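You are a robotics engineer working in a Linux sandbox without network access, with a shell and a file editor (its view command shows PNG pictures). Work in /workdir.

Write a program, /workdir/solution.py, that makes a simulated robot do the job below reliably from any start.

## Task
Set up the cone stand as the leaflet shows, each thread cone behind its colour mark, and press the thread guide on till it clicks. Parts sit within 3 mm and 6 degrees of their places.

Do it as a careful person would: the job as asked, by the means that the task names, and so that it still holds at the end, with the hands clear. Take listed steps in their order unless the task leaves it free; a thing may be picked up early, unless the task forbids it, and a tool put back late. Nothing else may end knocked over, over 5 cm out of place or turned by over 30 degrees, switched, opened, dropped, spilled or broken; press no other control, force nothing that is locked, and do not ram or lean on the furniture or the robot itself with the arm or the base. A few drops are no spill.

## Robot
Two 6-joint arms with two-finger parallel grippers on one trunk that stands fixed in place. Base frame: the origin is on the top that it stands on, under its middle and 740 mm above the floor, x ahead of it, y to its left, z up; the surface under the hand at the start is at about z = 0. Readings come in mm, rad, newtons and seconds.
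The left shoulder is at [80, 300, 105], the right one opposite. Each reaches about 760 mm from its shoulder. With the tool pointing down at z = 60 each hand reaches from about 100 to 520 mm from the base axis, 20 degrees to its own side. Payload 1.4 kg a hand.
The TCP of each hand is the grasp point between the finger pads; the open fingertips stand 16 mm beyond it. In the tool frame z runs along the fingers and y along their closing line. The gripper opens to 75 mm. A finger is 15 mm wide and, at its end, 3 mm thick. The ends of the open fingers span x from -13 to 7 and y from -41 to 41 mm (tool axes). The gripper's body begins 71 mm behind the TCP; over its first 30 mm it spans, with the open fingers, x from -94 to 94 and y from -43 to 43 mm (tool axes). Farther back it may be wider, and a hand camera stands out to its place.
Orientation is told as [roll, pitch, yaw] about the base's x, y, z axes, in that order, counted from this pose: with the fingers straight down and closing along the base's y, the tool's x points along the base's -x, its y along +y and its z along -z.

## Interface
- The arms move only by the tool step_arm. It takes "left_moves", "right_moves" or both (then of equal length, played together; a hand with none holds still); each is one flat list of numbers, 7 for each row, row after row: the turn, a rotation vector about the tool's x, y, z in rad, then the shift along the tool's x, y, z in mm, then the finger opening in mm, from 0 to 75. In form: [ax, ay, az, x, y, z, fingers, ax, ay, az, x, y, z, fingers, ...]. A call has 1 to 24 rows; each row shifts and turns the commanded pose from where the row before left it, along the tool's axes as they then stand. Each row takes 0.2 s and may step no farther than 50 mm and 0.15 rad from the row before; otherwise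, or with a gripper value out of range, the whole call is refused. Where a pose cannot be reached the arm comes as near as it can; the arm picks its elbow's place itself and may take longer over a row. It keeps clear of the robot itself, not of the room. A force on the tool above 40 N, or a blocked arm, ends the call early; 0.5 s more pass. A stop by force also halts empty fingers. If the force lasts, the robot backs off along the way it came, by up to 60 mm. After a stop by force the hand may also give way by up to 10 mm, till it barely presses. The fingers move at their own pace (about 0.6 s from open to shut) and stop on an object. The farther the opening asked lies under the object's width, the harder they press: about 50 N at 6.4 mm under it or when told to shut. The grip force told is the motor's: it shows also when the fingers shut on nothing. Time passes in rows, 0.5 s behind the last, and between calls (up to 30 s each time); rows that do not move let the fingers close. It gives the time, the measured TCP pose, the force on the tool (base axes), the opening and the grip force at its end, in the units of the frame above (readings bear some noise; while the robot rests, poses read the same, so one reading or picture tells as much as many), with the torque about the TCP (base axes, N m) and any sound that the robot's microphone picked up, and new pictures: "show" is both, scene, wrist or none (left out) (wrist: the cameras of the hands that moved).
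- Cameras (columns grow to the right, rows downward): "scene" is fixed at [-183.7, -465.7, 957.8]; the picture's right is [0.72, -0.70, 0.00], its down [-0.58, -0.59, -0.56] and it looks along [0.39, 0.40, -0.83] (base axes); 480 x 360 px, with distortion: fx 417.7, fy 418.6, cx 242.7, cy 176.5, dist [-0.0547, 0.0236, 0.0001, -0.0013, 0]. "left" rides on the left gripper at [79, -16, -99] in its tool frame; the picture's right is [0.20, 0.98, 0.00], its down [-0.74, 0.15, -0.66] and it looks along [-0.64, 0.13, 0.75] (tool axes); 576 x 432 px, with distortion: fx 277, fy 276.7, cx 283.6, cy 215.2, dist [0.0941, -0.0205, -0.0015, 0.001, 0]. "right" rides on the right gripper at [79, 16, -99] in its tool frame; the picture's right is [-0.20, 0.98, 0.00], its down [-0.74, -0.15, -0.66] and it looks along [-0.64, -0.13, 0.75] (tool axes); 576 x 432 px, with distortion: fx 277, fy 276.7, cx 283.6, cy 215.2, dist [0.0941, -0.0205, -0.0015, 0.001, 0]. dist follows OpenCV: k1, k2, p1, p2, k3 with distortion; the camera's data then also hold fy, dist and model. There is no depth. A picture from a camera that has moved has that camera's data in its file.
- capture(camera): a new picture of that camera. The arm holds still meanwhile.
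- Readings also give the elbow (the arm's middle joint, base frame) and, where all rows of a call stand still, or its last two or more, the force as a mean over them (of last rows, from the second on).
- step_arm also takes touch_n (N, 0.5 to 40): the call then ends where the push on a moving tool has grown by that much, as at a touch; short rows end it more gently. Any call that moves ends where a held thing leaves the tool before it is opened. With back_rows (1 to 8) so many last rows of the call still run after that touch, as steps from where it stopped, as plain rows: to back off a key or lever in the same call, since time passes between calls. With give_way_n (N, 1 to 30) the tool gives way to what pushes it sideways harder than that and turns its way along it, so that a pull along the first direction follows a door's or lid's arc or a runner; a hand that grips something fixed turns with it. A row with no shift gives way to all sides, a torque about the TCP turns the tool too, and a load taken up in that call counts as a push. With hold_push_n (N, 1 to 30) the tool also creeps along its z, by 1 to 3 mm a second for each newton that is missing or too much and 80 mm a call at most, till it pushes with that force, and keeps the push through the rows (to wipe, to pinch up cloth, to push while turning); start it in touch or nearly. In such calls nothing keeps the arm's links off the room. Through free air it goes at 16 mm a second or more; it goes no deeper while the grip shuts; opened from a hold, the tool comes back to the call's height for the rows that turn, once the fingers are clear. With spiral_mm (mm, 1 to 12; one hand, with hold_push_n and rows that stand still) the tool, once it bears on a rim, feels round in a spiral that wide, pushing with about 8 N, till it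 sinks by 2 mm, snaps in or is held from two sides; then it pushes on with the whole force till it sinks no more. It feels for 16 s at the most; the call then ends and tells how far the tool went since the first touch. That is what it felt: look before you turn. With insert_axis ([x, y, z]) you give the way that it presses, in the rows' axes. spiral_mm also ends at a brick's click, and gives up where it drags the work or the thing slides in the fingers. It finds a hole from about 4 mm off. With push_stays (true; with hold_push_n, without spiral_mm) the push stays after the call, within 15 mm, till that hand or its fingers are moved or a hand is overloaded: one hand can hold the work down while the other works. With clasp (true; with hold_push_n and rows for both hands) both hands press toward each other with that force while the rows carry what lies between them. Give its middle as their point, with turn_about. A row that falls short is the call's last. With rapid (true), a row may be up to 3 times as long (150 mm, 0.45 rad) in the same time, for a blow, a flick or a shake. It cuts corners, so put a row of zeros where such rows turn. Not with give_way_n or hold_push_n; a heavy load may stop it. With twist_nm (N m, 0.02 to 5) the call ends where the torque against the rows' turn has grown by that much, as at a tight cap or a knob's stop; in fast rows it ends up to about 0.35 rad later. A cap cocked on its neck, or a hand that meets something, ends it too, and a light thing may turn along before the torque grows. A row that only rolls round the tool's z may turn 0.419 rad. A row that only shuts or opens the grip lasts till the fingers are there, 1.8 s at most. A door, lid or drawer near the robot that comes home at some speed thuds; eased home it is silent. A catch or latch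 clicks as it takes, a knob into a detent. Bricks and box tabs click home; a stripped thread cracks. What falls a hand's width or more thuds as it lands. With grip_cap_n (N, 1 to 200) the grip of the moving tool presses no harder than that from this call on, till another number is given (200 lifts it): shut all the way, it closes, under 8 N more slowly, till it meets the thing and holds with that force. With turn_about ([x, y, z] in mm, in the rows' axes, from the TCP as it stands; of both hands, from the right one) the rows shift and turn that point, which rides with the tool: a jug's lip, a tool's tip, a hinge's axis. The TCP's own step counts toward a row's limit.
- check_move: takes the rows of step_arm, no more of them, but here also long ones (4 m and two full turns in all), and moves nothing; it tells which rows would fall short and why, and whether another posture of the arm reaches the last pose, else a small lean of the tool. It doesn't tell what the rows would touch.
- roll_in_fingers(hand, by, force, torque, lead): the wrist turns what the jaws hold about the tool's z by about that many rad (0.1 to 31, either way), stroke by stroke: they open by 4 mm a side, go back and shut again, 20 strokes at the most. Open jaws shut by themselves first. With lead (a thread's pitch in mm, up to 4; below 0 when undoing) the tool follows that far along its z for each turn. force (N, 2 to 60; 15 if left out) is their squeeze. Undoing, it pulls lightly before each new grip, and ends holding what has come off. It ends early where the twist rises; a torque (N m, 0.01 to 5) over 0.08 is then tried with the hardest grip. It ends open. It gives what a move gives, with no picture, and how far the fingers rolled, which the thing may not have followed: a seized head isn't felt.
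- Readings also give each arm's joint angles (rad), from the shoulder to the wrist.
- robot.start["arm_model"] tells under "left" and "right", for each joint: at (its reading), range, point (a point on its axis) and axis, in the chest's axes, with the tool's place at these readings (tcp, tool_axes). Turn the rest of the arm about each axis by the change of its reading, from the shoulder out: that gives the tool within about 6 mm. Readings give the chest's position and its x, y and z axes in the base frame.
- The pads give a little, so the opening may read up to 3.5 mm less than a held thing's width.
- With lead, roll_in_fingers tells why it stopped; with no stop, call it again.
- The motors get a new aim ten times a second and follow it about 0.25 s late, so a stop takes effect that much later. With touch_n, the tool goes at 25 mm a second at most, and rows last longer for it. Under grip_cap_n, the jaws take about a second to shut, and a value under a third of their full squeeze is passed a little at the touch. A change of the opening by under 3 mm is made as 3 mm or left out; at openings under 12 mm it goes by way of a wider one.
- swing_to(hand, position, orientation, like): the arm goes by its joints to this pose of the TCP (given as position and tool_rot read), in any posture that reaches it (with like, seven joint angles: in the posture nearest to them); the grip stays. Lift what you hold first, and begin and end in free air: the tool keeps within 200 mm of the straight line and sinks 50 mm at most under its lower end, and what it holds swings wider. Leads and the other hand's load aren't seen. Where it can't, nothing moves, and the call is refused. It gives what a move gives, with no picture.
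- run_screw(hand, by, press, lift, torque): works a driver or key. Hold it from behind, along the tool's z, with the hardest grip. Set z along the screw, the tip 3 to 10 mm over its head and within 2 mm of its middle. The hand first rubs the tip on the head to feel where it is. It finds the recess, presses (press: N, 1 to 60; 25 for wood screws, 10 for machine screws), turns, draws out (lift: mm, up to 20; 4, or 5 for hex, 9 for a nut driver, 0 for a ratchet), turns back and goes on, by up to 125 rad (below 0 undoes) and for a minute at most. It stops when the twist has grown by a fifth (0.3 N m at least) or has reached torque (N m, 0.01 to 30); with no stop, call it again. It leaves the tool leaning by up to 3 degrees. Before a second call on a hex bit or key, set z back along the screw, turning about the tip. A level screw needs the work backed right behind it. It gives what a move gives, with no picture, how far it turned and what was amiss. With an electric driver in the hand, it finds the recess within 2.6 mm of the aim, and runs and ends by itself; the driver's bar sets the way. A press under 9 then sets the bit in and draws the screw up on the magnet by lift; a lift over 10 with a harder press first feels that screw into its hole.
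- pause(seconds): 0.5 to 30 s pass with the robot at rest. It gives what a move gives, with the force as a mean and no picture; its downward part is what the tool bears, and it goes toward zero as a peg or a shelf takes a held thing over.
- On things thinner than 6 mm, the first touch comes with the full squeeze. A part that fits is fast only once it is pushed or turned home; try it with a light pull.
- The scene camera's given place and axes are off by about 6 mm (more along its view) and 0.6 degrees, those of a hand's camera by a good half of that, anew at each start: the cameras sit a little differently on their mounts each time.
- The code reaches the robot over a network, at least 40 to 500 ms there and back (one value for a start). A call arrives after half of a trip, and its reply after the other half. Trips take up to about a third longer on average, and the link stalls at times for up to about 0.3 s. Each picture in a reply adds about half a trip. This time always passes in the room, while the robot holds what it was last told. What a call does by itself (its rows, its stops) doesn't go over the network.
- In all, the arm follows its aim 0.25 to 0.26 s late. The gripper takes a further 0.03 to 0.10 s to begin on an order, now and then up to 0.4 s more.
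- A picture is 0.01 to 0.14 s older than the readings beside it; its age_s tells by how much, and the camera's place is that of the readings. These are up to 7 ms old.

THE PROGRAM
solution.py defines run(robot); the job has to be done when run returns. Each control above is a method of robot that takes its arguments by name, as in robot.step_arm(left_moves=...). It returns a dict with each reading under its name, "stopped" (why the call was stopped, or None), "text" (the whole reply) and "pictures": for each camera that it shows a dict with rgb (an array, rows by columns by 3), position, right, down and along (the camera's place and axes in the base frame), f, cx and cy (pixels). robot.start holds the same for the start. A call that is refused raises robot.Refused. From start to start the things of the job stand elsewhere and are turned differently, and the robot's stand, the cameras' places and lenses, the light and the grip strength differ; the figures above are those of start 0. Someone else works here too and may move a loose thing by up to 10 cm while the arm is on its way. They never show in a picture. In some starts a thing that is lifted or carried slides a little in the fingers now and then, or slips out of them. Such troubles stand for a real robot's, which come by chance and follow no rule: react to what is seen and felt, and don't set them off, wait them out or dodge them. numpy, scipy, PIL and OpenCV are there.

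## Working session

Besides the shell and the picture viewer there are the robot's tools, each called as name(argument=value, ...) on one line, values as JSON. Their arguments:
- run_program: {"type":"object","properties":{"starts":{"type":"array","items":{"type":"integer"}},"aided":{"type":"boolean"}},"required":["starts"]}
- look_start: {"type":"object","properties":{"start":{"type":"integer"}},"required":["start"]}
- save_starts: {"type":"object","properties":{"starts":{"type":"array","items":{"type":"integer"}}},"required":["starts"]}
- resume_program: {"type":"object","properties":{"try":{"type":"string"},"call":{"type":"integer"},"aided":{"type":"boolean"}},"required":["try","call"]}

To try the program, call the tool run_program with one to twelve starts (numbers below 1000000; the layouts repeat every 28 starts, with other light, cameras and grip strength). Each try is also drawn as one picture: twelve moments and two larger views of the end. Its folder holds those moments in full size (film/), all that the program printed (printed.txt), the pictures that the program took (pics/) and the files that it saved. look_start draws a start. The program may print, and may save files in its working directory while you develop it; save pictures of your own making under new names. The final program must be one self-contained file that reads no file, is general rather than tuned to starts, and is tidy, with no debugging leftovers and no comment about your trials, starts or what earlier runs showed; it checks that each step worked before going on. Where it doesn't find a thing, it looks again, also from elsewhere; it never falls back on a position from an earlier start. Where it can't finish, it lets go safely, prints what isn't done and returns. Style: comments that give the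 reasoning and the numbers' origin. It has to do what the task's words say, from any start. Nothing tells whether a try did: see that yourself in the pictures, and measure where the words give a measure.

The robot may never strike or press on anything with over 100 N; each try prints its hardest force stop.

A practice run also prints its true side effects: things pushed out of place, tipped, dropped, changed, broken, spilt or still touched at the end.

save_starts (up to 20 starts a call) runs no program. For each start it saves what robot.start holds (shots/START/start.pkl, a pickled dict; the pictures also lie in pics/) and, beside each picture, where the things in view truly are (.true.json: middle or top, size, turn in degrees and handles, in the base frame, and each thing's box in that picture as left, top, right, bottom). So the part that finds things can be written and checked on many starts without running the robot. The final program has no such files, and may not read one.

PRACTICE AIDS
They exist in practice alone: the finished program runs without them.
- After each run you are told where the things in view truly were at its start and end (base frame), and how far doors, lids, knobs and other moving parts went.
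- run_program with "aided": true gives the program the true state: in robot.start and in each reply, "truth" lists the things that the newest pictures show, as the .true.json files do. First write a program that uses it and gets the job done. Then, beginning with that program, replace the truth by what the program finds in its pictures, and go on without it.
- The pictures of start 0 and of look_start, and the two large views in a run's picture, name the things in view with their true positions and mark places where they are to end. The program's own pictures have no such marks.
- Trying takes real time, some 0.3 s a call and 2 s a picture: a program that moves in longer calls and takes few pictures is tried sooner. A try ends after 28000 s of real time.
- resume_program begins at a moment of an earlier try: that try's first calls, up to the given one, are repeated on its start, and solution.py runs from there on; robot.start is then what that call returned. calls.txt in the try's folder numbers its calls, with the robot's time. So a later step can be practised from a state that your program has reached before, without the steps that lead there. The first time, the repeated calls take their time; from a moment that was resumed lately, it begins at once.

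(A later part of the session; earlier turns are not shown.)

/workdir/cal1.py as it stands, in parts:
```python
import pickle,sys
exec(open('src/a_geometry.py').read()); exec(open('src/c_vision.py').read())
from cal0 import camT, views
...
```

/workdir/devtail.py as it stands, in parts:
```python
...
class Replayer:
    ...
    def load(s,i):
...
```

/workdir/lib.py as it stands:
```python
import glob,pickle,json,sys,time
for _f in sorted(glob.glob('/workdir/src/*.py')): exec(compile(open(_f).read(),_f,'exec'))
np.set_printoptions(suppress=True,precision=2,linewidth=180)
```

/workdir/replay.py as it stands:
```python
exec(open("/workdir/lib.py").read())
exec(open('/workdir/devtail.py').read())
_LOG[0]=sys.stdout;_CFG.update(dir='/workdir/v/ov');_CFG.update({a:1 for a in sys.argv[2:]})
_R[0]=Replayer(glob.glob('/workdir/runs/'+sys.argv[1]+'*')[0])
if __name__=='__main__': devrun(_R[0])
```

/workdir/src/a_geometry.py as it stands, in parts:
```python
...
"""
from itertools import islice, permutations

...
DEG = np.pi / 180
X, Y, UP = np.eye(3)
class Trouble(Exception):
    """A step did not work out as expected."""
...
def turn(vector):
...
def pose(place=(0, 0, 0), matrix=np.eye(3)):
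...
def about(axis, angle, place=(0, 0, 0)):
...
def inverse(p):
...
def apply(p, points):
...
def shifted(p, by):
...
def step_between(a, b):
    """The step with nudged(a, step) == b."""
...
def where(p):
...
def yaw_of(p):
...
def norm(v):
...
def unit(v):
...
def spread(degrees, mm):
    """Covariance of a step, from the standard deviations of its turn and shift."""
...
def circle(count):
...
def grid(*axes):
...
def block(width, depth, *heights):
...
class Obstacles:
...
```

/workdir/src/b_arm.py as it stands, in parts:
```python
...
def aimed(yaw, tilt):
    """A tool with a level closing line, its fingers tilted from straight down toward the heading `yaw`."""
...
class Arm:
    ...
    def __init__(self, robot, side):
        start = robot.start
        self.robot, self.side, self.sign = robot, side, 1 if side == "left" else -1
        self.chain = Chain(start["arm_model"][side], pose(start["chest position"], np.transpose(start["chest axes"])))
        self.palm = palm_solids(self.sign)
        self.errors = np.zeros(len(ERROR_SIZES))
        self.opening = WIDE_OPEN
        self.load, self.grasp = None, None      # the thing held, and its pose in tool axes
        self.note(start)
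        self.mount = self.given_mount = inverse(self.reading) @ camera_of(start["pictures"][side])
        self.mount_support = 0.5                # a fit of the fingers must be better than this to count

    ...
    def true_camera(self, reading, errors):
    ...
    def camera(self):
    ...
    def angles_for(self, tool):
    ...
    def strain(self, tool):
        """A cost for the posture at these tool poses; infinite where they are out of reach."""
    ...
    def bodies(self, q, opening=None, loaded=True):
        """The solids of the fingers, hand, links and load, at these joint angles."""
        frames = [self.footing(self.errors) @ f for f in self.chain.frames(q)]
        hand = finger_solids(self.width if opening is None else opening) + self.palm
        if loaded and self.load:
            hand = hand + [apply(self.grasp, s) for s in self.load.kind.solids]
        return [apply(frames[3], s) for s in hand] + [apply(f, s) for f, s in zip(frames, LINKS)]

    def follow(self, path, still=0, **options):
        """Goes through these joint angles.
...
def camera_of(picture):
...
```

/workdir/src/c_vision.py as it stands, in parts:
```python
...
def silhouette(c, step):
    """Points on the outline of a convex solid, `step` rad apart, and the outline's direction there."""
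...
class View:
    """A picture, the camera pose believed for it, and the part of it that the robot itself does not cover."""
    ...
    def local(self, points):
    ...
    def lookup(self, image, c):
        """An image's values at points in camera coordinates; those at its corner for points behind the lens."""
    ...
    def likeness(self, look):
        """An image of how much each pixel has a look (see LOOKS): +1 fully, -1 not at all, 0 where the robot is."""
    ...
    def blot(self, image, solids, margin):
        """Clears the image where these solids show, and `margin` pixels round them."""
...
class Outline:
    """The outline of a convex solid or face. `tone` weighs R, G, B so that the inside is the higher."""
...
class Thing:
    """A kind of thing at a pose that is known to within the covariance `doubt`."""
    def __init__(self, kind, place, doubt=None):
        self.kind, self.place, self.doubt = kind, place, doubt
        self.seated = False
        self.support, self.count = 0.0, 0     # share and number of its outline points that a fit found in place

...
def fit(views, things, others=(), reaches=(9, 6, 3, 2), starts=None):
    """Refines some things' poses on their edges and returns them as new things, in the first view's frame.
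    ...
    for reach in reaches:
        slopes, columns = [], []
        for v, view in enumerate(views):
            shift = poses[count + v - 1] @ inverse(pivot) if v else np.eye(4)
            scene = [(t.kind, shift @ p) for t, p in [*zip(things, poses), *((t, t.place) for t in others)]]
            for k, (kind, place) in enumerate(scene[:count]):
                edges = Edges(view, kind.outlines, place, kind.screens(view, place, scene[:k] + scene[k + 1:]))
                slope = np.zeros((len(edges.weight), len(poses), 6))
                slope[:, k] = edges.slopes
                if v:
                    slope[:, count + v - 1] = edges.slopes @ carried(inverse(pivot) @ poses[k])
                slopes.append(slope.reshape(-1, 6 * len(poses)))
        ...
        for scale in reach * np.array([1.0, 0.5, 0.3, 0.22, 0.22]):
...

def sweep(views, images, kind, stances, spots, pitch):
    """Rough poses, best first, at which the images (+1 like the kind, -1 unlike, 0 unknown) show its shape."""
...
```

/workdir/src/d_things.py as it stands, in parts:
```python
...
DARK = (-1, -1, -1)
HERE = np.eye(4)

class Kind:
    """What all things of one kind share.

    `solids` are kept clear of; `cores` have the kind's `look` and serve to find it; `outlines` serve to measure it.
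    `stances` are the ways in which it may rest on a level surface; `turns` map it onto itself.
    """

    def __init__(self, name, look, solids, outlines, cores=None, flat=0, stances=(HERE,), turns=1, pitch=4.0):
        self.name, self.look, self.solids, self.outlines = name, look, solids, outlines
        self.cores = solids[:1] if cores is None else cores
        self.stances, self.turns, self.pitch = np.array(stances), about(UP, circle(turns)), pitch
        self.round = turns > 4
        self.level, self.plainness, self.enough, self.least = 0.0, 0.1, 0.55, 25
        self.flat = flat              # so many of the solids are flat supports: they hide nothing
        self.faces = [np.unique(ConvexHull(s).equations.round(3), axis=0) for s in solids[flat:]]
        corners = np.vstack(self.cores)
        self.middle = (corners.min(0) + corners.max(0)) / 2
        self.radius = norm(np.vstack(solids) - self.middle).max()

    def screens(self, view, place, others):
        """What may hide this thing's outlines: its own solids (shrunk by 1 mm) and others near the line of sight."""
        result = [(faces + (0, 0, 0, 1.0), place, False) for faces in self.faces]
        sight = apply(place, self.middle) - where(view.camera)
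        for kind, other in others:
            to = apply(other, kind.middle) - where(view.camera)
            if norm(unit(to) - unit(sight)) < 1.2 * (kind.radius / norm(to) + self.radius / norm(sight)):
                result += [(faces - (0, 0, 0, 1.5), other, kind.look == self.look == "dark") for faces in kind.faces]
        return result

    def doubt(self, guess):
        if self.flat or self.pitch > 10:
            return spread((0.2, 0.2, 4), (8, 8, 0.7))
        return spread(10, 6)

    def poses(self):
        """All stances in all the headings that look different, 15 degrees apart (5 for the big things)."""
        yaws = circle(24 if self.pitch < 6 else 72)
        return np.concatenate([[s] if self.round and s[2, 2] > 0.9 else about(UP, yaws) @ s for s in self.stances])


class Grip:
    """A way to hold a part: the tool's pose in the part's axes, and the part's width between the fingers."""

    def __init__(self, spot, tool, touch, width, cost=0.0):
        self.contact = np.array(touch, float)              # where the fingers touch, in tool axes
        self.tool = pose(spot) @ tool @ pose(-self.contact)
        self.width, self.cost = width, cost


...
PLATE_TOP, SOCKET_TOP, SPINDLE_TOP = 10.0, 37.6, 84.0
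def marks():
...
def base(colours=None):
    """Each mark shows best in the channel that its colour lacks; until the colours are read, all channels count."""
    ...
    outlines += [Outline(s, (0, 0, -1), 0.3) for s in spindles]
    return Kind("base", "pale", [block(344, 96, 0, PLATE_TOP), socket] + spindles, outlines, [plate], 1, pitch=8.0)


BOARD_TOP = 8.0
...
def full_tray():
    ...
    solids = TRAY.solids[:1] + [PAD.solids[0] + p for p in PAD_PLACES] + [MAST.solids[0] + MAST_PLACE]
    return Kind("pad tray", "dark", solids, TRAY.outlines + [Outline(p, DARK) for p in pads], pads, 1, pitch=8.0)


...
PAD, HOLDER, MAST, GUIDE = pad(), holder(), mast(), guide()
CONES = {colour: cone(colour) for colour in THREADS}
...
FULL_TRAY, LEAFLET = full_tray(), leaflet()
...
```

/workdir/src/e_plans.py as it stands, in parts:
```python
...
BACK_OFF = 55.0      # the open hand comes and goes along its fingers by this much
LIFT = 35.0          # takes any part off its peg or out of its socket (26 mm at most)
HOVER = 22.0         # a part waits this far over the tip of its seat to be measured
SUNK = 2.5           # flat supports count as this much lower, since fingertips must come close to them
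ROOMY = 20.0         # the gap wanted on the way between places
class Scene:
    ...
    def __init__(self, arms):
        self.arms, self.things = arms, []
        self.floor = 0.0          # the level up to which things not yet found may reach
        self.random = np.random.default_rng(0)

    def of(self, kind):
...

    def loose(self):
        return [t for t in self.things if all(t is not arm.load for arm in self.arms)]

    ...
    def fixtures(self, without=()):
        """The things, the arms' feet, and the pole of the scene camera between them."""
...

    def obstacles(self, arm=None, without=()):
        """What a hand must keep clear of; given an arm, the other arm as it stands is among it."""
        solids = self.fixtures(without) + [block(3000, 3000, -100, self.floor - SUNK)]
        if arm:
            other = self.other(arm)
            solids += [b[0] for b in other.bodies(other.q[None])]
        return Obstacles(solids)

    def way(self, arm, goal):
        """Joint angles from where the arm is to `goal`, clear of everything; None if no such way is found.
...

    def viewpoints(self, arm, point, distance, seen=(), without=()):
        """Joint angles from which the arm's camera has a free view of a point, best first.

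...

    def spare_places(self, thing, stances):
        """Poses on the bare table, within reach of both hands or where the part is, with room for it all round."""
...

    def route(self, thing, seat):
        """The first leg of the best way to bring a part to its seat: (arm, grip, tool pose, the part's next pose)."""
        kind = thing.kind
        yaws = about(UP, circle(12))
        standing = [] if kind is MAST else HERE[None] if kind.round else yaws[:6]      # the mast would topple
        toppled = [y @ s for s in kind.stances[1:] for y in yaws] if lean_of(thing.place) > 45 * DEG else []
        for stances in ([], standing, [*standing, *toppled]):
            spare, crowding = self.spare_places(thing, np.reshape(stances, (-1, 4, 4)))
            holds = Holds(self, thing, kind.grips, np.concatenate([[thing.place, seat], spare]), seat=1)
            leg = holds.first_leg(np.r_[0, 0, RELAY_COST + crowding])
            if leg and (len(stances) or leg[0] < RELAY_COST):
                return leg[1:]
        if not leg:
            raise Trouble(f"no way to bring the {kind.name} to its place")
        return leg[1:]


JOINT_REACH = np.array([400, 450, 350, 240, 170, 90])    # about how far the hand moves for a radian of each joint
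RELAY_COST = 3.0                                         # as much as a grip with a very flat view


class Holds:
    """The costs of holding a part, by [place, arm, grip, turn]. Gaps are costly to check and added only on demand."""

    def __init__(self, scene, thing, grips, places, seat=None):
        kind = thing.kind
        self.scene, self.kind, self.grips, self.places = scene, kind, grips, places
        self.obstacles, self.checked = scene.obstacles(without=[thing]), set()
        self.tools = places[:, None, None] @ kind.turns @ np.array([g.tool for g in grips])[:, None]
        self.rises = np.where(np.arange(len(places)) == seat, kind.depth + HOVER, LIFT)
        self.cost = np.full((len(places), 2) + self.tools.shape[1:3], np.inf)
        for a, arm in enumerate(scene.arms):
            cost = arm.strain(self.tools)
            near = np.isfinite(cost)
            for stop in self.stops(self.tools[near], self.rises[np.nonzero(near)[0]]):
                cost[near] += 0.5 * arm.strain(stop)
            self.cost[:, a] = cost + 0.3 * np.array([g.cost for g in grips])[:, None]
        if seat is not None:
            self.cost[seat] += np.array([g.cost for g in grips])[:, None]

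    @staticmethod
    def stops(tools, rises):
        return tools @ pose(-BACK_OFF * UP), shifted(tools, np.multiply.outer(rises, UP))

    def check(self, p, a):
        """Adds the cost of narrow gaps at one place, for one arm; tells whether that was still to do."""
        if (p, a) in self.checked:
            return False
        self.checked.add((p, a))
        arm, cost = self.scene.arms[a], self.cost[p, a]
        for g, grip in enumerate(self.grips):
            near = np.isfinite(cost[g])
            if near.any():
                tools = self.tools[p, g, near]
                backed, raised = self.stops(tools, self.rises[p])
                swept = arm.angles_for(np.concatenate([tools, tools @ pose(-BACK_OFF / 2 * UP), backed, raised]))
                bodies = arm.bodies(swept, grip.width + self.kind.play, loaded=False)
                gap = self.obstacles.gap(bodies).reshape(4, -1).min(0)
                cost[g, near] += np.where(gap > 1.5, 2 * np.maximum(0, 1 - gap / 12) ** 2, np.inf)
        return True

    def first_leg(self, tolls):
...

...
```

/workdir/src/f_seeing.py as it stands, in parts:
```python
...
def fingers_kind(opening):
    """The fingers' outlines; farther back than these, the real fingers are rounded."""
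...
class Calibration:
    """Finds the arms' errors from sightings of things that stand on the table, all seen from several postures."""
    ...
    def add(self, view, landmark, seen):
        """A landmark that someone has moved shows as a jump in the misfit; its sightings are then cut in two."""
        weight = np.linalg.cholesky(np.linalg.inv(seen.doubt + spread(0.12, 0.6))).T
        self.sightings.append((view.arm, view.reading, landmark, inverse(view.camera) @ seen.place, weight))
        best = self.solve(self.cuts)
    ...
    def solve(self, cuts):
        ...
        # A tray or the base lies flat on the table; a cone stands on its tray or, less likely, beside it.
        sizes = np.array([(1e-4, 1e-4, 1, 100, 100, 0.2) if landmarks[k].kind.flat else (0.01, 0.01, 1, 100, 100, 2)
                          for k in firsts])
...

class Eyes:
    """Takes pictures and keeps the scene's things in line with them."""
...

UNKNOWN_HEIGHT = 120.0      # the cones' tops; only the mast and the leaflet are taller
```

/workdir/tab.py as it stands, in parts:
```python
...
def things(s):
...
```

```bash
cd /workdir; mkdir -p bak; cp -r src bak/src1; python3 - <<'E'
p='src/c_vision.py';s=open(p).read()
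s=s.replace("""        self.seated = False
""","""        self.seat = None                      # for a part that is mounted, its pose on the base
""")
s=s.replace("""                slope[:, k] = edges.slopes
""","""                slope[:, k] = edges.slopes * (1, 1, not kind.round, 1, 1, 1)
""")
i=s.index("def sweep(")
s=s[:i]+'''def clearest(views, corners, count):
    """The indices of those views that show the most of some points, from nearest."""
    merits = np.array([v.lookup(v.free, v.local(corners)).mean() / norm(corners.mean(0) - where(v.camera)) for v in views])
    return [k for k in np.argsort(-merits)[:count] if merits[k] > 0.4 * merits.max()]


def sweep(views, images, kind, stances, spots):
    """Rough poses, best first, at which the images (+1 like the kind, -1 unlike, 0 unknown) show its shape."""
    scores, pitch = np.zeros((len(stances), len(spots))), kind.pitch
    cells = np.unique((spots / (10 * pitch)).round(), axis=0, return_inverse=True)[1].ravel()
    shapes = [(core, 1 / len(kind.cores)) for core in kind.cores] + [(hole, -0.25) for hole in kind.holes]
    for cell in range(cells.max(initial=-1) + 1):      # the outline hardly changes within a cell
        near = cells == cell
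        places = shifted(stances, spots[near].mean(0))
        chosen = clearest(views, apply(places[::7], np.vstack(kind.cores)).reshape(-1, 3), 3)
        for view, image in ((views[v], images[v]) for v in chosen):
            shifts = ((spots[near] - spots[near].mean(0)) @ view.camera[:3, :3])[:, None]
            for k, to_camera in enumerate(inverse(view.camera) @ places):
                for shape, weight in shapes:
                    rim, along = silhouette(apply(to_camera, shape), 2.5 * pitch / norm(where(to_camera)))
                    if len(rim):
                        out = 0.8 * pitch * unit(np.cross(along, rim))
                        contrast = view.lookup(image, rim - out + shifts) - view.lookup(image, rim + out + shifts)
                        scores[k, near] += weight * contrast.mean(1) / (len(chosen) + 0.5)
    while scores.size and scores.max() > 0.1:
        k, n = np.unravel_index(scores.argmax(), scores.shape)
        yield shifted(stances[k], spots[n])
        similar = norm(step_between(stances[k], stances)[:, :3]) < 50 * DEG
        scores[np.ix_(similar, norm(spots - spots[n]) < 4 * pitch)] = 0
'''
open(p,'w').write(s)

p='src/d_things.py';s=open(p).read()
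i=s.index("class Kind:");j=s.index("class Grip:")
s=s[:i]+'''class Kind:
    """What all things of one kind share.

    `solids` are kept clear of; the first `flat` of them are supports that lie on the table and hide nothing.
    `cores` have the kind's `look` and `holes` don't; they serve to find it, in steps of `pitch` mm.
    `outlines` serve to measure it. `stances` are the ways in which it may rest; `turns` map it onto itself.
    """

    def __init__(self, name, look, solids, outlines, cores=None, holes=(), flat=0, stances=(HERE,), turns=1, pitch=4.0):
        self.name, self.look, self.solids, self.outlines = name, look, solids, outlines
        self.cores, self.holes, self.flat, self.pitch = solids[:1] if cores is None else cores, holes, flat, pitch
        self.stances, self.turns, self.round = np.array(stances), about(UP, circle(turns)), turns > 4
        self.faces = [np.unique(ConvexHull(s).equations.round(3), axis=0) for s in solids[flat:]]
        corners = np.vstack(self.cores)
        self.middle = (corners.min(0) + corners.max(0)) / 2
        self.radius = norm(np.vstack(solids) - self.middle).max()

    def screens(self, view, place, others):
        """What may hide this thing's outlines: its own solids (shrunk by 1 mm) and others near the line of sight."""
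        result = [(faces + (0, 0, 0, 1.0), place, False) for faces in self.faces]
        sight = apply(place, self.middle) - where(view.camera)
        for kind, other in others:
            to = apply(other, kind.middle) - where(view.camera)
            if norm(unit(to) - unit(sight)) < 1.2 * (kind.radius / norm(to) + self.radius / norm(sight)):
                result += [(faces - (0, 0, 0, 1.5), other, kind.look == self.look == "dark") for faces in kind.faces]
        return result

    def headed(self, stance):
        """A stance in all the headings that look different: 15 degrees apart, or 5 for the big things."""
        if abs(stance[2, 2]) < 0.9:
            return about(UP, circle(24)) @ stance
        yaws = circle(24 if self.pitch < 6 else 72)
        return about(UP, yaws[:1 if self.round else len(yaws) // max(1, (self.turns[:, 2, 2] > 0).sum())]) @ stance

    def nearest(self, place, other):
        """Of the poses that look like `place`, the one that is turned least from `other`."""
        if self.round:
            return place @ about(UP, yaw_of(inverse(place) @ other))
        alike = place @ self.turns
        return alike[norm(step_between(alike, other)[:, :3]).argmin()]


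'''+s[j:]
s=s.replace("""    return Kind("base", "pale", [block(344, 96, 0, PLATE_TOP), socket] + spindles, outlines, [plate], 1, pitch=8.0)""",
"""    return Kind("base", "pale", [block(344, 96, 0, PLATE_TOP), socket] + spindles, outlines, [plate],
                [socket] + marks(), flat=1, pitch=6.0)""")
s=s.replace("TRAY.outlines + [Outline(p, DARK) for p in pads], pads, 1, pitch=8.0)","TRAY.outlines + [Outline(p, DARK) for p in pads], pads, flat=1, pitch=8.0)")
s=s.replace("""    def __init__(self, spot, tool, touch, width, cost=0.0):
        self.contact = np.array(touch, float)              # where the fingers touch, in tool axes
        self.tool = pose(spot) @ tool @ pose(-self.contact)
        self.width, self.cost = width, cost
""","""    def __init__(self, spot, tool, touch, width, cost=0.0):
        self.tool = pose(spot) @ tool @ pose(np.negative(touch))     # `touch`, in tool axes, meets the part's `spot`
        self.width, self.cost = width, cost
""")
open(p,'w').write(s)

p='src/b_arm.py';s=open(p).read()
s=s.replace("""        self.load, self.grasp = None, None      # the thing held, and its pose in tool axes
""","""        self.load, self.grip = None, None       # the thing held, and how
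""")
s=s.replace("apply(self.grasp, s)","apply(inverse(self.grip.tool), s)")
open(p,'w').write(s)

p='src/e_plans.py';s=open(p).read()
s=s.replace('''        self.floor = 0.0          # the level up to which things not yet found may reach
''','''        self.stand = None         # the base, once it is found
        self.floor = 0.0          # the level up to which things not yet found may reach
        self.walls = []
''')
s=s.replace('''    def loose(self):
        return''','''    def update(self):
        """Mounted parts go with the base, and held ones with their hand."""
        for thing in self.things:
            if thing.seat is not None:
                thing.place = self.stand.place @ thing.seat
        for arm in self.arms:
            if arm.load:
                arm.load.place = arm.tool @ inverse(arm.grip.tool)

    def loose(self):
        return''')
s=s.replace('''    def obstacles(self, arm=None, without=()):
        """What a hand must keep clear of; given an arm, the other arm as it stands is among it."""
        solids = self.fixtures(without) + [block(3000, 3000, -100, self.floor - SUNK)]
        if arm:
            other = self.other(arm)
            solids += [b[0] for b in other.bodies(other.q[None])]
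        return Obstacles(solids)
''','''    def obstacles(self, arm=None, without=(), also=()):
        """What a hand must keep clear of; given an arm, the other arm as it stands is among it."""
        solids = self.fixtures(without) + self.walls + [block(3000, 3000, -100, self.floor - SUNK), *also]
        if arm:
            other = self.other(arm)
            solids += [b[0] for b in other.bodies(other.q[None])]
        return Obstacles(solids)
''')
i=s.index("    def viewpoints(");j=s.index("    def spare_places(")
s=s[:i]+'''    def viewpoints(self, arm, point, distance, seen=(), through=(), also=(), across=None, steep=0.65):
        """Joint angles from which the arm's camera has a free view of a point, best first.

        The point is put into the near half of the picture, which the fingers leave free. The things in `through`
        don't count as blocking the view, and the solids in `also` are kept clear of. Preferred are postures unlike
        those in `seen`, lines of sight square to the direction `across`, and those whose sine is at least `steep`.
        """
        heading = np.arctan2(*(point - arm.chain.foot)[1::-1])
        ways = grid(np.arange(-75, 76, 15), (0, 10, 20, 30, 40, 50), (-20, 0, 20), (0.8, 1.0, 1.3, 1.7), (5, 18))
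        tools = aimed(heading + ways[:, 0] * DEG, ways[:, 1] * DEG) @ about(X, ways[:, 2] * DEG)
        sight = (turn(np.outer(ways[:, 4] * DEG, X)) @ UP) * distance * ways[:, 3:4]
        tools = shifted(tools, point - where(tools @ arm.mount @ pose(sight)))
        eyes, q = where(tools @ arm.mount), arm.angles_for(tools)
        cost = arm.strain(tools) + 3 * np.log(ways[:, 3]) ** 2 + 0.3 * (ways[:, 4] < 10) + 0.1 * norm(q - arm.q)
        cost += 4 * np.maximum(0, steep - unit(eyes - point)[:, 2])
        for earlier in seen:
            cost += 2.5 * np.exp(-(norm(q - earlier) / 0.6) ** 2)
        if across is not None:
            cost += 2 * (unit(eyes - point) @ across) ** 2
        order = np.argsort(cost)[:np.isfinite(cost).sum()]
        other, obstacles = self.other(arm), self.obstacles(arm, also=also)
        screens = Obstacles(self.fixtures(through) + [b[0] for b in other.bodies(other.q[None], loaded=False)])
        for batch in np.array_split(order, max(1, len(order) // 100)):
            if len(batch):
                line = np.stack([eyes[batch], point + 35 * unit(eyes[batch] - point)], 1)
                free = (obstacles.gap(arm.bodies(q[batch])) > ROOMY) & (screens.gap([line]) > 0)
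                yield from q[batch[free]]

'''+s[j:]
i=s.index("    def route(");j=s.index("JOINT_REACH = ")
s=s[:i]+'''    def route(self, thing, seat):
        """The next leg of the best way to bring a part, from where it lies or is held, to the pose `seat`."""
        kind = thing.kind
        yaws = about(UP, circle(12))
        standing = [] if kind is MAST else HERE[None] if kind.round else yaws[:6]      # the mast would topple
        toppled = [y @ s for s in kind.stances[1:2] for y in yaws]
        for stances in ([], standing, [*standing, *toppled]):
            spare, crowding = self.spare_places(thing, np.reshape(stances, (-1, 4, 4)))
            holds = Holds(self, thing, kind.grips, np.concatenate([[thing.place, seat], spare]))
            leg = holds.first_leg(np.r_[0, 0, RELAY_COST + crowding])
            if leg and (len(stances) or leg.cost < RELAY_COST):
                break
        if not leg:
            raise Trouble(f"no way to bring the {kind.name} to its place")
        return leg


Leg = namedtuple("Leg", "cost arm grip take give last")      # `take` and `give` are the tool's poses at its two ends
'''+s[j:]
i=s.index("class Holds:")
s=s[:i]+'''class Holds:
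    """The costs of holding a part, by [place, arm, grip, turn]. Gaps are costly to check and added only on demand.

    Place 0 is where the part is, place 1 its seat, the others are on the table.
    """

    def __init__(self, scene, thing, grips, places):
        kind, holders = thing.kind, [arm for arm in scene.arms if arm.load is thing]
        self.scene, self.kind, self.places = scene, kind, places
        self.grips = grips = [arm.grip for arm in holders] + grips
        self.obstacles, self.checked = scene.obstacles(without=[thing]), set()
        self.tools = places[:, None, None] @ kind.turns @ np.array([g.tool for g in grips])[:, None]
        self.rises = np.where(np.arange(len(places)) == 1, kind.depth + HOVER, LIFT)
        self.cost = np.full((len(places), 2) + self.tools.shape[1:3], np.inf)
        for a, arm in enumerate(scene.arms):
            cost = arm.strain(self.tools)
            near = np.isfinite(cost)
            for stop in self.stops(self.tools[near], self.rises[np.nonzero(near)[0]]):
                cost[near] += 0.5 * arm.strain(stop)
            self.cost[:, a] = cost + 0.3 * np.array([g.cost for g in grips])[:, None]
        self.cost[1:2] += np.array([g.cost for g in grips])[:, None]
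        for arm in holders:       # a part in the hand can start out only as it is held
            self.cost[0] = np.inf
            self.cost[0, scene.arms.index(arm), 0] = 0
            self.checked |= {(0, 0), (0, 1)}

    @staticmethod
    def stops(tools, rises):
        return tools @ pose(-BACK_OFF * UP), shifted(tools, np.multiply.outer(rises, UP))

    def check(self, p, a):
        """Adds the cost of narrow gaps at one place, for one arm; tells whether that was still to do."""
        if (p, a) in self.checked:
            return False
        self.checked.add((p, a))
        arm, cost = self.scene.arms[a], self.cost[p, a]
        for g, grip in enumerate(self.grips):
            near = np.isfinite(cost[g])
            if near.any():
                tools = self.tools[p, g, near]
                backed, raised = self.stops(tools, self.rises[p])
                swept = arm.angles_for(np.concatenate([tools, tools @ pose(-BACK_OFF / 2 * UP), backed, raised]))
                bodies = arm.bodies(swept, grip.width + self.kind.play, loaded=False)
                gap = self.obstacles.gap(bodies).reshape(4, -1).min(0)
                cost[g, near] += np.where(gap > 1.0, 2 * np.maximum(0, 1 - gap / 12) ** 2, np.inf)
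        return True

    def first_leg(self, tolls):
        """The first leg of the cheapest chain of up to four from place 0 to place 1, or None."""
        while True:
            cost = self.cost.min(3).reshape(len(self.places), -1)
            rest = np.where(np.arange(len(cost)) == 1, 0, np.inf)       # cost from each place on to the seat
            links = []
            for _ in range(4):
                arrive = cost + (rest + tolls)[:, None]
                arrive[0] = np.inf
                through = cost + arrive.min(0)
                links.append((through.argmin(1), arrive.argmin(0)))
                rest = np.where(np.arange(len(cost)) == 1, 0, through.min(1))
            if not np.isfinite(rest[0]):
                return None
            legs, p = [], 0
            for ways, ends in links[::-1]:
                if p != 1:
                    legs.append((p, *divmod(ways[p], len(self.grips)), ends[ways[p]]))
                    p = legs[-1][3]
            if not any([self.check(place, a) for p, a, _, end in legs for place in (p, end)]):
                _, a, g, end = legs[0]
                take, give = (self.tools[p, g, self.cost[p, a, g].argmin()] for p in (0, end))
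                return Leg(rest[0], self.scene.arms[a], self.grips[g], take, give, end == 1)
'''
open(p,'w').write(s)
p='src/a_geometry.py';s=open(p).read()
s=s.replace("from itertools import","from collections import namedtuple\nfrom itertools import")
open(p,'w').write(s)

p='src/f_seeing.py';s=open(p).read()
i=s.index("class Eyes:")
s=s[:i]+'''UNKNOWN_HEIGHT = 120.0      # the cones' tops; only the mast and the leaflet are taller
TABLE = ((60, 640), (-780, 480))      # x and y of what the hands can reach on it


class Eyes:
    """Takes pictures and keeps the scene's things in line with them."""

    def __init__(self, robot, scene):
        self.robot, self.scene = robot, scene
        self.postures = {arm: [] for arm in scene.arms}      # from where each arm has looked round lately

    def measure_mount(self, arm, picture):
        """The camera sits some 3 mm off its given place; the fingers in its picture show where."""
        fingers, = fit([View(picture, arm.given_mount)], [Thing(fingers_kind(arm.width), HERE, spread(0.3, 3.6))],
                       reaches=(14, 10, 7, 5, 3, 2))
        if fingers.support > arm.mount_support:
            arm.mount, arm.mount_support = inverse(fingers.place) @ arm.given_mount, fingers.support

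    def picture(self, arm):
        picture = self.robot.capture(camera=arm.side)["pictures"][arm.side]
        arm.reading = camera_of(picture) @ inverse(arm.given_mount)
        if arm.mount_support < 0.85 and arm.width > 70:
            self.measure_mount(arm, picture)
        self.scene.update()
        view, other = View(picture, arm.camera), self.scene.other(arm)
        view.arm, view.reading = arm, arm.reading
        view.blot(view.free, [b[0] for b in arm.bodies(arm.q[None], loaded=False)[:5]], 4)
        view.blot(view.free, [b[0] for b in other.bodies(other.q[None], loaded=False)], 3)
        return view

    def travel(self, arm, goal):
        """Moves an arm to these joint angles if there is a clear way."""
        path = self.scene.way(arm, goal)
        if path is not None and arm.follow(path)["stopped"]:
            raise Trouble(f"the {arm.side} arm was stopped on its way: {arm.reply['stopped']}")
        return path is not None

    def go_to_see(self, arm, point, distance, **wishes):
        """Brings an arm's camera before a point; tells whether that could be done."""
        return any(self.travel(arm, goal) for goal in islice(self.scene.viewpoints(arm, point, distance, **wishes), 3))

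    def look_round(self, arm, point, count):
        """Up to `count` views of the things round a point, each from a new posture."""
        self.park(self.scene.other(arm))
        near = [t for t in self.scene.things if norm((where(t.place) - point)[:2]) < 100]
        for _ in range(count):
            if self.go_to_see(arm, point, 260, seen=self.postures[arm], through=near):
                self.postures[arm] = self.postures[arm][-7:] + [arm.q]
                yield self.picture(arm)

    def park(self, arm):
        """Folds an arm up at its own side, high over the trays."""
        tool = about(UP, arm.sign * 50 * DEG, arm.chain.foot) @ shifted(aimed(0, 32 * DEG), (190, 0, 225))
        if norm(arm.angles_for(tool) - arm.q) > 0.1:
            self.travel(arm, arm.angles_for(tool))

    @staticmethod
    def candidates(views, kind, stances, known=(), area=TABLE):
        """Rough poses of a kind, best first; what the `known` things of the same look cover does not count."""
        alike = [s for t in known if t.kind.look == kind.look for s in t.solids()[:len(t.kind.cores)]]
        images = [view.blot(view.likeness(kind.look), alike, 2) for view in views]
        spots = grid(*(np.arange(*ends, kind.pitch) for ends in area), (0,))
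        if len(kind.cores) == 1 and not kind.flat:     # most spots are ruled out by the look of the middle alone
            centres = spots + apply(stances, kind.middle).mean(0)
            votes = np.array([view.lookup(image, view.local(centres)) / norm(view.local(centres)) ** 2
                              for view, image in zip(views, images)])
            spots = spots[votes.sum(0) > 0.1 * np.abs(votes).sum(0)]
        return sweep(views, images, kind, stances, spots)

    def sight(self, view, kind, last=None):
        """A landmark in a single view whose camera may be degrees and centimetres off."""
        if last is None:
            stances = kind.headed(HERE)
            middle, reach = where(view.camera) + 240 * unit(view.camera[:3, 2] * (1, 1, 0)), 230
        else:          # 100 mm for someone's doing, and some more for the arm's error
            stances = about(UP, yaw_of(last) + np.arange(-30, 31, 5) * DEG)[:1 if kind.round else None]
            middle, reach = where(last), 130
        guesses = self.candidates([view], kind, shifted(stances, BOARD_TOP * kind.round * UP),
                                  area=middle[:2, None] + (-reach, reach))
        found = [fit([view], [Thing(kind, guess, spread(4, 20))], reaches=(16, 11, 7, 5, 3, 2, 2))[0]
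                 for guess in islice(guesses, 4)]
        best = max(found, key=lambda t: t.count * t.support, default=None)
        return best if best and best.support > 0.66 and best.count > (30 if kind.round else 70) else None

    def survey(self):
        """Finds the base, the pad tray and the cones, and calibrates both arms on them; returns the views."""
        scene, (left, right) = self.scene, self.scene.arms
        scene.floor = UNKNOWN_HEIGHT
        calibration, landmarks, views = Calibration(scene.arms), {}, []
        plain, cones = base(), list(CONES.values())

        def study(view, kinds):
            views.append(view)
            for kind in kinds:
                view.camera = view.arm.camera
                found = self.sight(view, kind, landmarks[kind].place if kind in landmarks else None)
                if found:
                    if kind not in landmarks:
                        landmarks[kind] = Thing(kind, found.place)
                        scene.things.append(landmarks[kind])
                    calibration.add(view, landmarks[kind], found)

        def middle(kinds):
            return np.mean([apply(landmarks[k].place, k.middle) for k in kinds if k in landmarks], 0)

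        for arm, kinds, headings in ((left, [FULL_TRAY], (-10, -40, 20, -70)), (right, cones, (-35, -5, -60, 25)),
                                     (right, [plain], (40, 15, 65, -10, 85))):
            for heading in headings:
                if not all(kind in landmarks for kind in kinds):
                    tool = about(UP, heading * DEG, arm.chain.foot) @ shifted(aimed(0, 17 * DEG), (200, 0, 195))
                    if self.travel(arm, arm.angles_for(tool)):
                        study(self.picture(arm), kinds)
            if not any(kind in landmarks for kind in kinds):
                raise Trouble(f"the {kinds[0].name} is not to be seen")
        # The table stands in a corner, whose right wall is 235 mm or more past the middle of the cones.
        scene.walls = [block(3000, 200, 0, 1000) + (middle(cones)[1] - 210 - 100) * Y]
        for arm, kinds, count in ((right, [plain], 4), (right, cones, 3), (right, [FULL_TRAY], 1), (left, [plain], 4),
                                  (left, [FULL_TRAY], 4)):
            for view in self.look_round(arm, middle(kinds), count):
                study(view, kinds)
        for view in views:
            view.camera = view.arm.true_camera(view.reading, view.arm.errors)
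        scene.stand = landmarks[plain]
        return views
'''
s=s.replace("""        sizes = np.array([(1e-4, 1e-4, 1, 100, 100, 0.2) if""","""        sizes = np.array([(1e-4, 1e-4, 1, 100, 100, 0.2) if""")
s=s.replace("""        weight = np.linalg.cholesky(np.linalg.inv(seen.doubt + spread(0.12, 0.6))).T
""","""        weight = np.linalg.cholesky(np.linalg.inv(seen.doubt + spread((0.12, 0.12, 1e4 if seen.kind.round else 0.12), 0.6))).T
""")
open(p,'w').write(s)
E
python3 build.py; python3 replay.py 010 fits | head -40
```

```text
1351 lines
     fit@0 v1 fingers [-3.9  1.3 -1.7] y-0.1 l0.2 s1.00 n86
mount left [-0.16 -0.01  0.12 -0.47 -4.59 -1.41] 1.00
     fit@0 v1 fingers [ 0.7  1.4 -2.1] y-0.2 l0.2 s0.86 n77
mount right [ 0.04  0.03  0.25 -1.31 -0.52  2.22] 0.86
     fit@6 v1 pad tray [343.6 228.5   0.6] y-94.9 l3.7 s0.85 n158
     fit@6 v1 pad tray [191.6 241.9  -2.5] y85.0 l2.7 s0.66 n82
     fit@6 v1 pad tray [283.7 387.6   5.1] y-5.6 l6.1 s0.60 n74
     fit@6 v1 pad tray [267.3 234.8  -1.3] y85.1 l4.0 s0.50 n79
cal #6 l pad tray [343.6 228.5   0.6] y-94.9 l3.7 s0.85 n158 -> cost 1  [328.4 210.6  -0. ] 0.6s
     fit@8 v1 yellow thread cone [ 424.2 -427.    18.4] y-0.0 l3.6 s0.58 n11
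     fit@8 v1 yellow thread cone [ 445.1 -431.1   -1.9] y-0.0 l3.6 s0.58 n11
     fit@8 v1 yellow thread cone [ 487.  -424.5   11.6] y0.0 l0.2 s0.18 n3
     fit@8 v1 yellow thread cone [ 465.1 -403.4   13. ] y-0.0 l1.7 s0.15 n5
no sight #8 yellow thread cone 0.1s
     fit@8 v1 green thread cone [ 314.2 -504.6   13. ] y-0.0 l3.4 s0.94 n50
     fit@8 v1 green thread cone [ 314.1 -504.6   13.2] y-0.0 l3.4 s0.94 n50
     fit@8 v1 green thread cone [ 314.3 -504.7   12.9] y-0.0 l3.4 s0.94 n50
     fit@8 v1 green thread cone [ 301.  -492.7    6. ] y-0.0 l2.3 s0.43 n23
cal #8 r green thread cone [ 314.2 -504.6   13. ] y-0.0 l3.4 s0.94 n50 -> cost 1  [ 317.3 -485.9    7.9] 0.9s
     fit@8 v1 red thread cone [ 412.8 -504.     7.1] y0.0 l0.9 s0.79 n37
     fit@8 v1 red thread cone [ 413.1 -504.1    6.9] y0.0 l0.9 s0.79 n37
     fit@8 v1 red thread cone [ 412.6 -503.9    7.3] y-0.0 l0.8 s0.81 n38
     fit@8 v1 red thread cone [ 438.1 -519.3   18. ] y0.0 l1.7 s0.43 n20
cal #8 r red thread cone [ 412.6 -503.9    7.3] y-0.0 l0.8 s0.81 n38 -> cost 2  [ 414.1 -502.9    8.1] 0.4s
     fit@8 v1 blue thread cone [ 334.6 -390.8    8.6] y0.0 l0.5 s1.00 n48
     fit@8 v1 blue thread cone [ 319.3 -386.5    1.5] y0.0 l1.9 s0.43 n23
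     fit@8 v1 blue thread cone [ 334.6 -390.8    8.5] y0.0 l0.5 s1.00 n48
     fit@8 v1 blue thread cone [ 309.9 -384.1   -3.8] y0.0 l1.2 s0.26 n15
cal #8 r blue thread cone [ 334.6 -390.8    8.6] y0.0 l0.5 s1.00 n48 -> cost 2  [ 333.8 -389.6    8.3] 0.6s
     fit@10 v1 yellow thread cone [ 432.  -402.7    7. ] y0.0 l0.6 s0.78 n38
     fit@10 v1 yellow thread cone [ 432.8 -402.9    6.4] y0.0 l0.7 s0.80 n39
     fit@10 v1 yellow thread cone [ 474.7 -420.6   20.4] y0.0 l1.5 s0.47 n21
     fit@10 v1 yellow thread cone [ 431.4 -402.5    7.5] y0.0 l0.5 s0.78 n38
cal #10 r yellow thread cone [ 432.8 -402.9    6.4] y0.0 l0.7 s0.80 n39 -> cost 2  [ 431.9 -403.3    7.6] 0.5s
     fit@10 v1 green thread cone [ 320.9 -480.4    6. ] y-30.1 l1.1 s1.00 n53
     fit@10 v1 green thread cone [ 320.9 -480.5    5.9] y-30.1 l1.2 s1.00 n53
     fit@10 v1 green thread cone [ 322.4 -482.2    5.2] y-30.1 l2.5 s0.67 n34
     fit@10 v1 green thread cone [ 302.1 -457.9   -4.7] y-30.1 l1.2 s0.36 n19
cal #10 r green thread cone [ 320.9 -480.4    6. ] y-30.1 l1.1 s1.00 n53 -> cost 4  [ 308.9 -479.9    7.6] 0.6s
     fit@10 v1 red thread cone [ 404.3 -498.4    7.1] y-18.4 l0.6 s1.00 n18Traceback (most recent call last):
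  File "/workdir/replay.py", line 5, in <module>
    if __name__=='__main__': devrun(_R[0])
                             ~~~~~~^^^^^^^
  File "<string>", line 11, in devrun
  File "/workdir/src/g_job.py", line 22, in run
    job.eyes.survey()
    ~~~~~~~~~~~~~~~^^
  File "<string>", line 72, in h
  File "/workdir/src/f_seeing.py", line 182, in survey
    study(self.picture(arm), kinds)
    ~~~~~^^^^^^^^^^^^^^^^^^^^^^^^^^
  File "/workdir/src/f_seeing.py", line 166, in study
    found = self.sight(view, kind, landmarks[kind].place if kind in landmarks else None)
  File "<string>", line 72, in h
  File "/workdir/src/f_seeing.py", line 150, in sight
    found = [fit([view], [Thing(kind, guess, spread(4, 20))], reaches=(16, 11, 7, 5, 3, 2, 2))[0]
             ~~~^^^^^^^^^^^^^^^^^^^^^^^^^^^^^^^^^^^^^^^^^^^^^^^^^^^^^^^^^^^^^^^^^^^^^^^^^^^^^^
  File "<string>", line 64, in fit
  File "<string>", line 7, in L
BrokenPipeError: [Errno 32] Broken pipe
Exception ignored on flushing sys.stdout:
BrokenPipeError: [Errno 32] Broken pipe
```

```bash
cd /workdir; python3 replay.py 010 2>&1 | grep -i "base\|diverg"
```

```text
cal #12 r base [ 270.4 -112.6    3.2] y-83.4 l1.1 s0.93 n221 -> cost 9  [ 272.9 -115.2    0. ] 1.4s
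replay diverges at 13
```

run_program(starts=[0,9,6])

```text
start 0: the program ran to its end; ended at 48 s after 14 calls; force stops 0; side effects: none; picture: runs/011_start0/film.png
truly, at the start (base frame, mm): cone stand base middle [183.0, -70.0, 42.0], turned -91.0 degrees; flat mast middle [319.0, 193.0, 106.0], turned -91.0 degrees; felt pad middle [168.0, 347.0, 19.0], turned -91.0 degrees; cone holder middle [243.0, 270.0, 29.0], turned -91.0 degrees; yellow thread cone middle [282.0, -340.0, 61.0], turned -70.0 degrees; felt pad middle [167.0, 271.0, 19.0], turned -91.0 degrees; cone holder middle [273.0, 202.0, 29.0], turned -118.0 degrees; green thread cone middle [225.0, -463.0, 61.0], turned -70.0 degrees; felt pad middle [167.0, 195.0, 19.0], turned -91.0 degrees; cone holder middle [369.0, 348.0, 26.0], turned -47.0 degrees; red thread cone middle [315.0, -430.0, 61.0], turned -70.0 degrees; felt pad middle [244.0, 346.0, 19.0], turned -91.0 degrees; cone holder middle [367.0, 283.0, 26.0], turned -97.0 degrees; blue thread cone middle [192.0, -373.0, 61.0], turned -70.0 degrees; thread guide middle [285.0, -15.0, 22.0], turned 83.0 degrees; pad and holder board middle [243.0, 270.0, 17.0], turned -91.0 degrees
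truly, at the end (base frame, mm): cone stand base middle [183.0, -70.0, 42.0], turned -91.0 degrees; flat mast middle [319.0, 193.0, 106.0], turned -91.0 degrees; felt pad middle [168.0, 347.0, 19.0], turned -91.0 degrees; yellow thread cone middle [282.0, -340.0, 61.0], turned -70.0 degrees; felt pad middle [167.0, 271.0, 19.0], turned -91.0 degrees; cone holder middle [273.0, 202.0, 29.0], turned -118.0 degrees; green thread cone middle [225.0, -463.0, 61.0], turned -70.0 degrees; felt pad middle [167.0, 195.0, 19.0], turned -91.0 degrees; red thread cone middle [315.0, -430.0, 61.0], turned -70.0 degrees; felt pad middle [244.0, 346.0, 19.0], turned -91.0 degrees; cone holder middle [367.0, 283.0, 26.0], turned -97.0 degrees; blue thread cone middle [192.0, -373.0, 61.0], turned -70.0 degrees; thread guide middle [285.0, -15.0, 22.0], turned 83.0 degrees; thread cone board middle [254.0, -402.0, 12.0], turned -70.0 degrees; pad and holder board middle [243.0, 270.0, 17.0], turned -91.0 degrees; guide rest middle [314.0, 4.0, 14.0], turned -109.0 degrees
Traceback (most recent call last):
  File "solution.py", line 1349, in run
    try: devrun(_R[0])
         ~~~~~~^^^^^^^
  File "<string>", line 11, in devrun
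  File "solution.py", line 1269, in run
    job.eyes.survey()
    ~~~~~~~~~~~~~~~^^
  File "solution.py", line 1342, in h
    t=_tm.process_time();r=g(*a,**k);f(r,_tm.process_time()-t,*a,**k);return r
                           ~^^^^^^^^
  File "solution.py", line 1237, in survey
    raise Trouble(f"the {kinds[0].name} is not to be seen")
<run_path>.Trouble: the pad tray is not to be seen

start 9: the program ran to its end; ended at 209 s after 63 calls; force stops 0; side effects: none; picture: runs/011_start9/film.png
truly, at the start (base frame, mm): cone stand base middle [286.0, -127.0, 42.0], turned -91.0 degrees; flat mast middle [425.0, 99.0, 106.0], turned -90.0 degrees; felt pad middle [273.0, 251.0, 19.0], turned -90.0 degrees; cone holder middle [349.0, 175.0, 29.0], turned -90.0 degrees; yellow thread cone middle [413.0, -418.0, 61.0], turned -109.0 degrees; felt pad middle [273.0, 175.0, 19.0], turned -90.0 degrees; cone holder middle [375.0, 70.0, 29.0], turned -77.0 degrees; green thread cone middle [291.0, -476.0, 61.0], turned -109.0 degrees; felt pad middle [273.0, 99.0, 19.0], turned -90.0 degrees; cone holder middle [438.0, 316.0, 16.0], turned -175.0 degrees; red thread cone middle [381.0, -508.0, 61.0], turned -109.0 degrees; felt pad middle [349.0, 251.0, 19.0], turned -90.0 degrees; cone holder middle [425.0, 175.0, 29.0], turned -90.0 degrees; blue thread cone middle [323.0, -386.0, 61.0], turned -109.0 degrees; thread guide middle [434.0, -110.0, 22.0], turned -93.0 degrees; thread cone board middle [352.0, -447.0, 12.0], turned -109.0 degrees
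truly, at the end (base frame, mm): cone stand base middle [286.0, -127.0, 42.0], turned -91.0 degrees; flat mast middle [425.0, 99.0, 106.0], turned -90.0 degrees; felt pad middle [273.0, 251.0, 19.0], turned -90.0 degrees; cone holder middle [349.0, 175.0, 29.0], turned -90.0 degrees; yellow thread cone middle [413.0, -418.0, 61.0], turned -109.0 degrees; felt pad middle [273.0, 175.0, 19.0], turned -90.0 degrees; cone holder middle [375.0, 70.0, 29.0], turned -77.0 degrees; green thread cone middle [291.0, -476.0, 61.0], turned -109.0 degrees; felt pad middle [273.0, 99.0, 19.0], turned -90.0 degrees; cone holder middle [438.0, 316.0, 16.0], turned -175.0 degrees; red thread cone middle [381.0, -508.0, 61.0], turned -109.0 degrees; felt pad middle [349.0, 251.0, 19.0], turned -90.0 degrees; cone holder middle [425.0, 175.0, 29.0], turned -90.0 degrees; blue thread cone middle [323.0, -386.0, 61.0], turned -109.0 degrees; thread guide middle [434.0, -110.0, 22.0], turned -93.0 degrees; pad and holder board middle [349.0, 175.0, 17.0], turned -90.0 degrees

start 6: the program ran to its end; ended at 205 s after 58 calls; force stops 0; side effects: none; picture: runs/011_start6/film.png
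truly, at the start (base frame, mm): cone stand base middle [242.0, -161.0, 42.0], turned -90.0 degrees; flat mast middle [368.0, 139.0, 106.0], turned -81.0 degrees; felt pad middle [193.0, 263.0, 19.0], turned -81.0 degrees; cone holder middle [280.0, 201.0, 29.0], turned -81.0 degrees; yellow thread cone middle [371.0, -481.0, 61.0], turned 173.0 degrees; felt pad middle [205.0, 188.0, 19.0], turned -81.0 degrees; cone holder middle [293.0, 126.0, 29.0], turned -81.0 degrees; green thread cone middle [236.0, -528.0, 61.0], turned -100.0 degrees; felt pad middle [218.0, 114.0, 19.0], turned -81.0 degrees; cone holder middle [421.0, 294.0, 21.0], turned -101.0 degrees; red thread cone middle [330.0, -545.0, 61.0], turned -100.0 degrees; felt pad middle [268.0, 276.0, 19.0], turned -81.0 degrees; cone holder middle [355.0, 214.0, 29.0], turned -81.0 degrees; blue thread cone middle [253.0, -433.0, 61.0], turned -100.0 degrees; thread guide middle [339.0, -189.0, 10.0], turned 92.0 degrees; guide rest middle [388.0, -191.0, 14.0], turned -97.0 degrees
truly, at the end (base frame, mm): cone stand base middle [242.0, -161.0, 42.0], turned -90.0 degrees; flat mast middle [368.0, 139.0, 106.0], turned -81.0 degrees; felt pad middle [193.0, 263.0, 19.0], turned -81.0 degrees; cone holder middle [280.0, 201.0, 29.0], turned -81.0 degrees; yellow thread cone middle [371.0, -481.0, 61.0], turned 173.0 degrees; felt pad middle [205.0, 188.0, 19.0], turned -81.0 degrees; cone holder middle [293.0, 126.0, 29.0], turned -81.0 degrees; green thread cone middle [236.0, -528.0, 61.0], turned -100.0 degrees; felt pad middle [218.0, 114.0, 19.0], turned -81.0 degrees; red thread cone middle [330.0, -545.0, 61.0], turned -100.0 degrees; felt pad middle [268.0, 276.0, 19.0], turned -81.0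 degrees; cone holder middle [355.0, 214.0, 29.0], turned -81.0 degrees; blue thread cone middle [253.0, -433.0, 61.0], turned -100.0 degrees; thread guide middle [339.0, -189.0, 10.0], turned 92.0 degrees; pad and holder board middle [280.0, 201.0, 17.0], turned -81.0 degrees; thread cone board middle [291.0, -489.0, 12.0], turned -100.0 degrees
```

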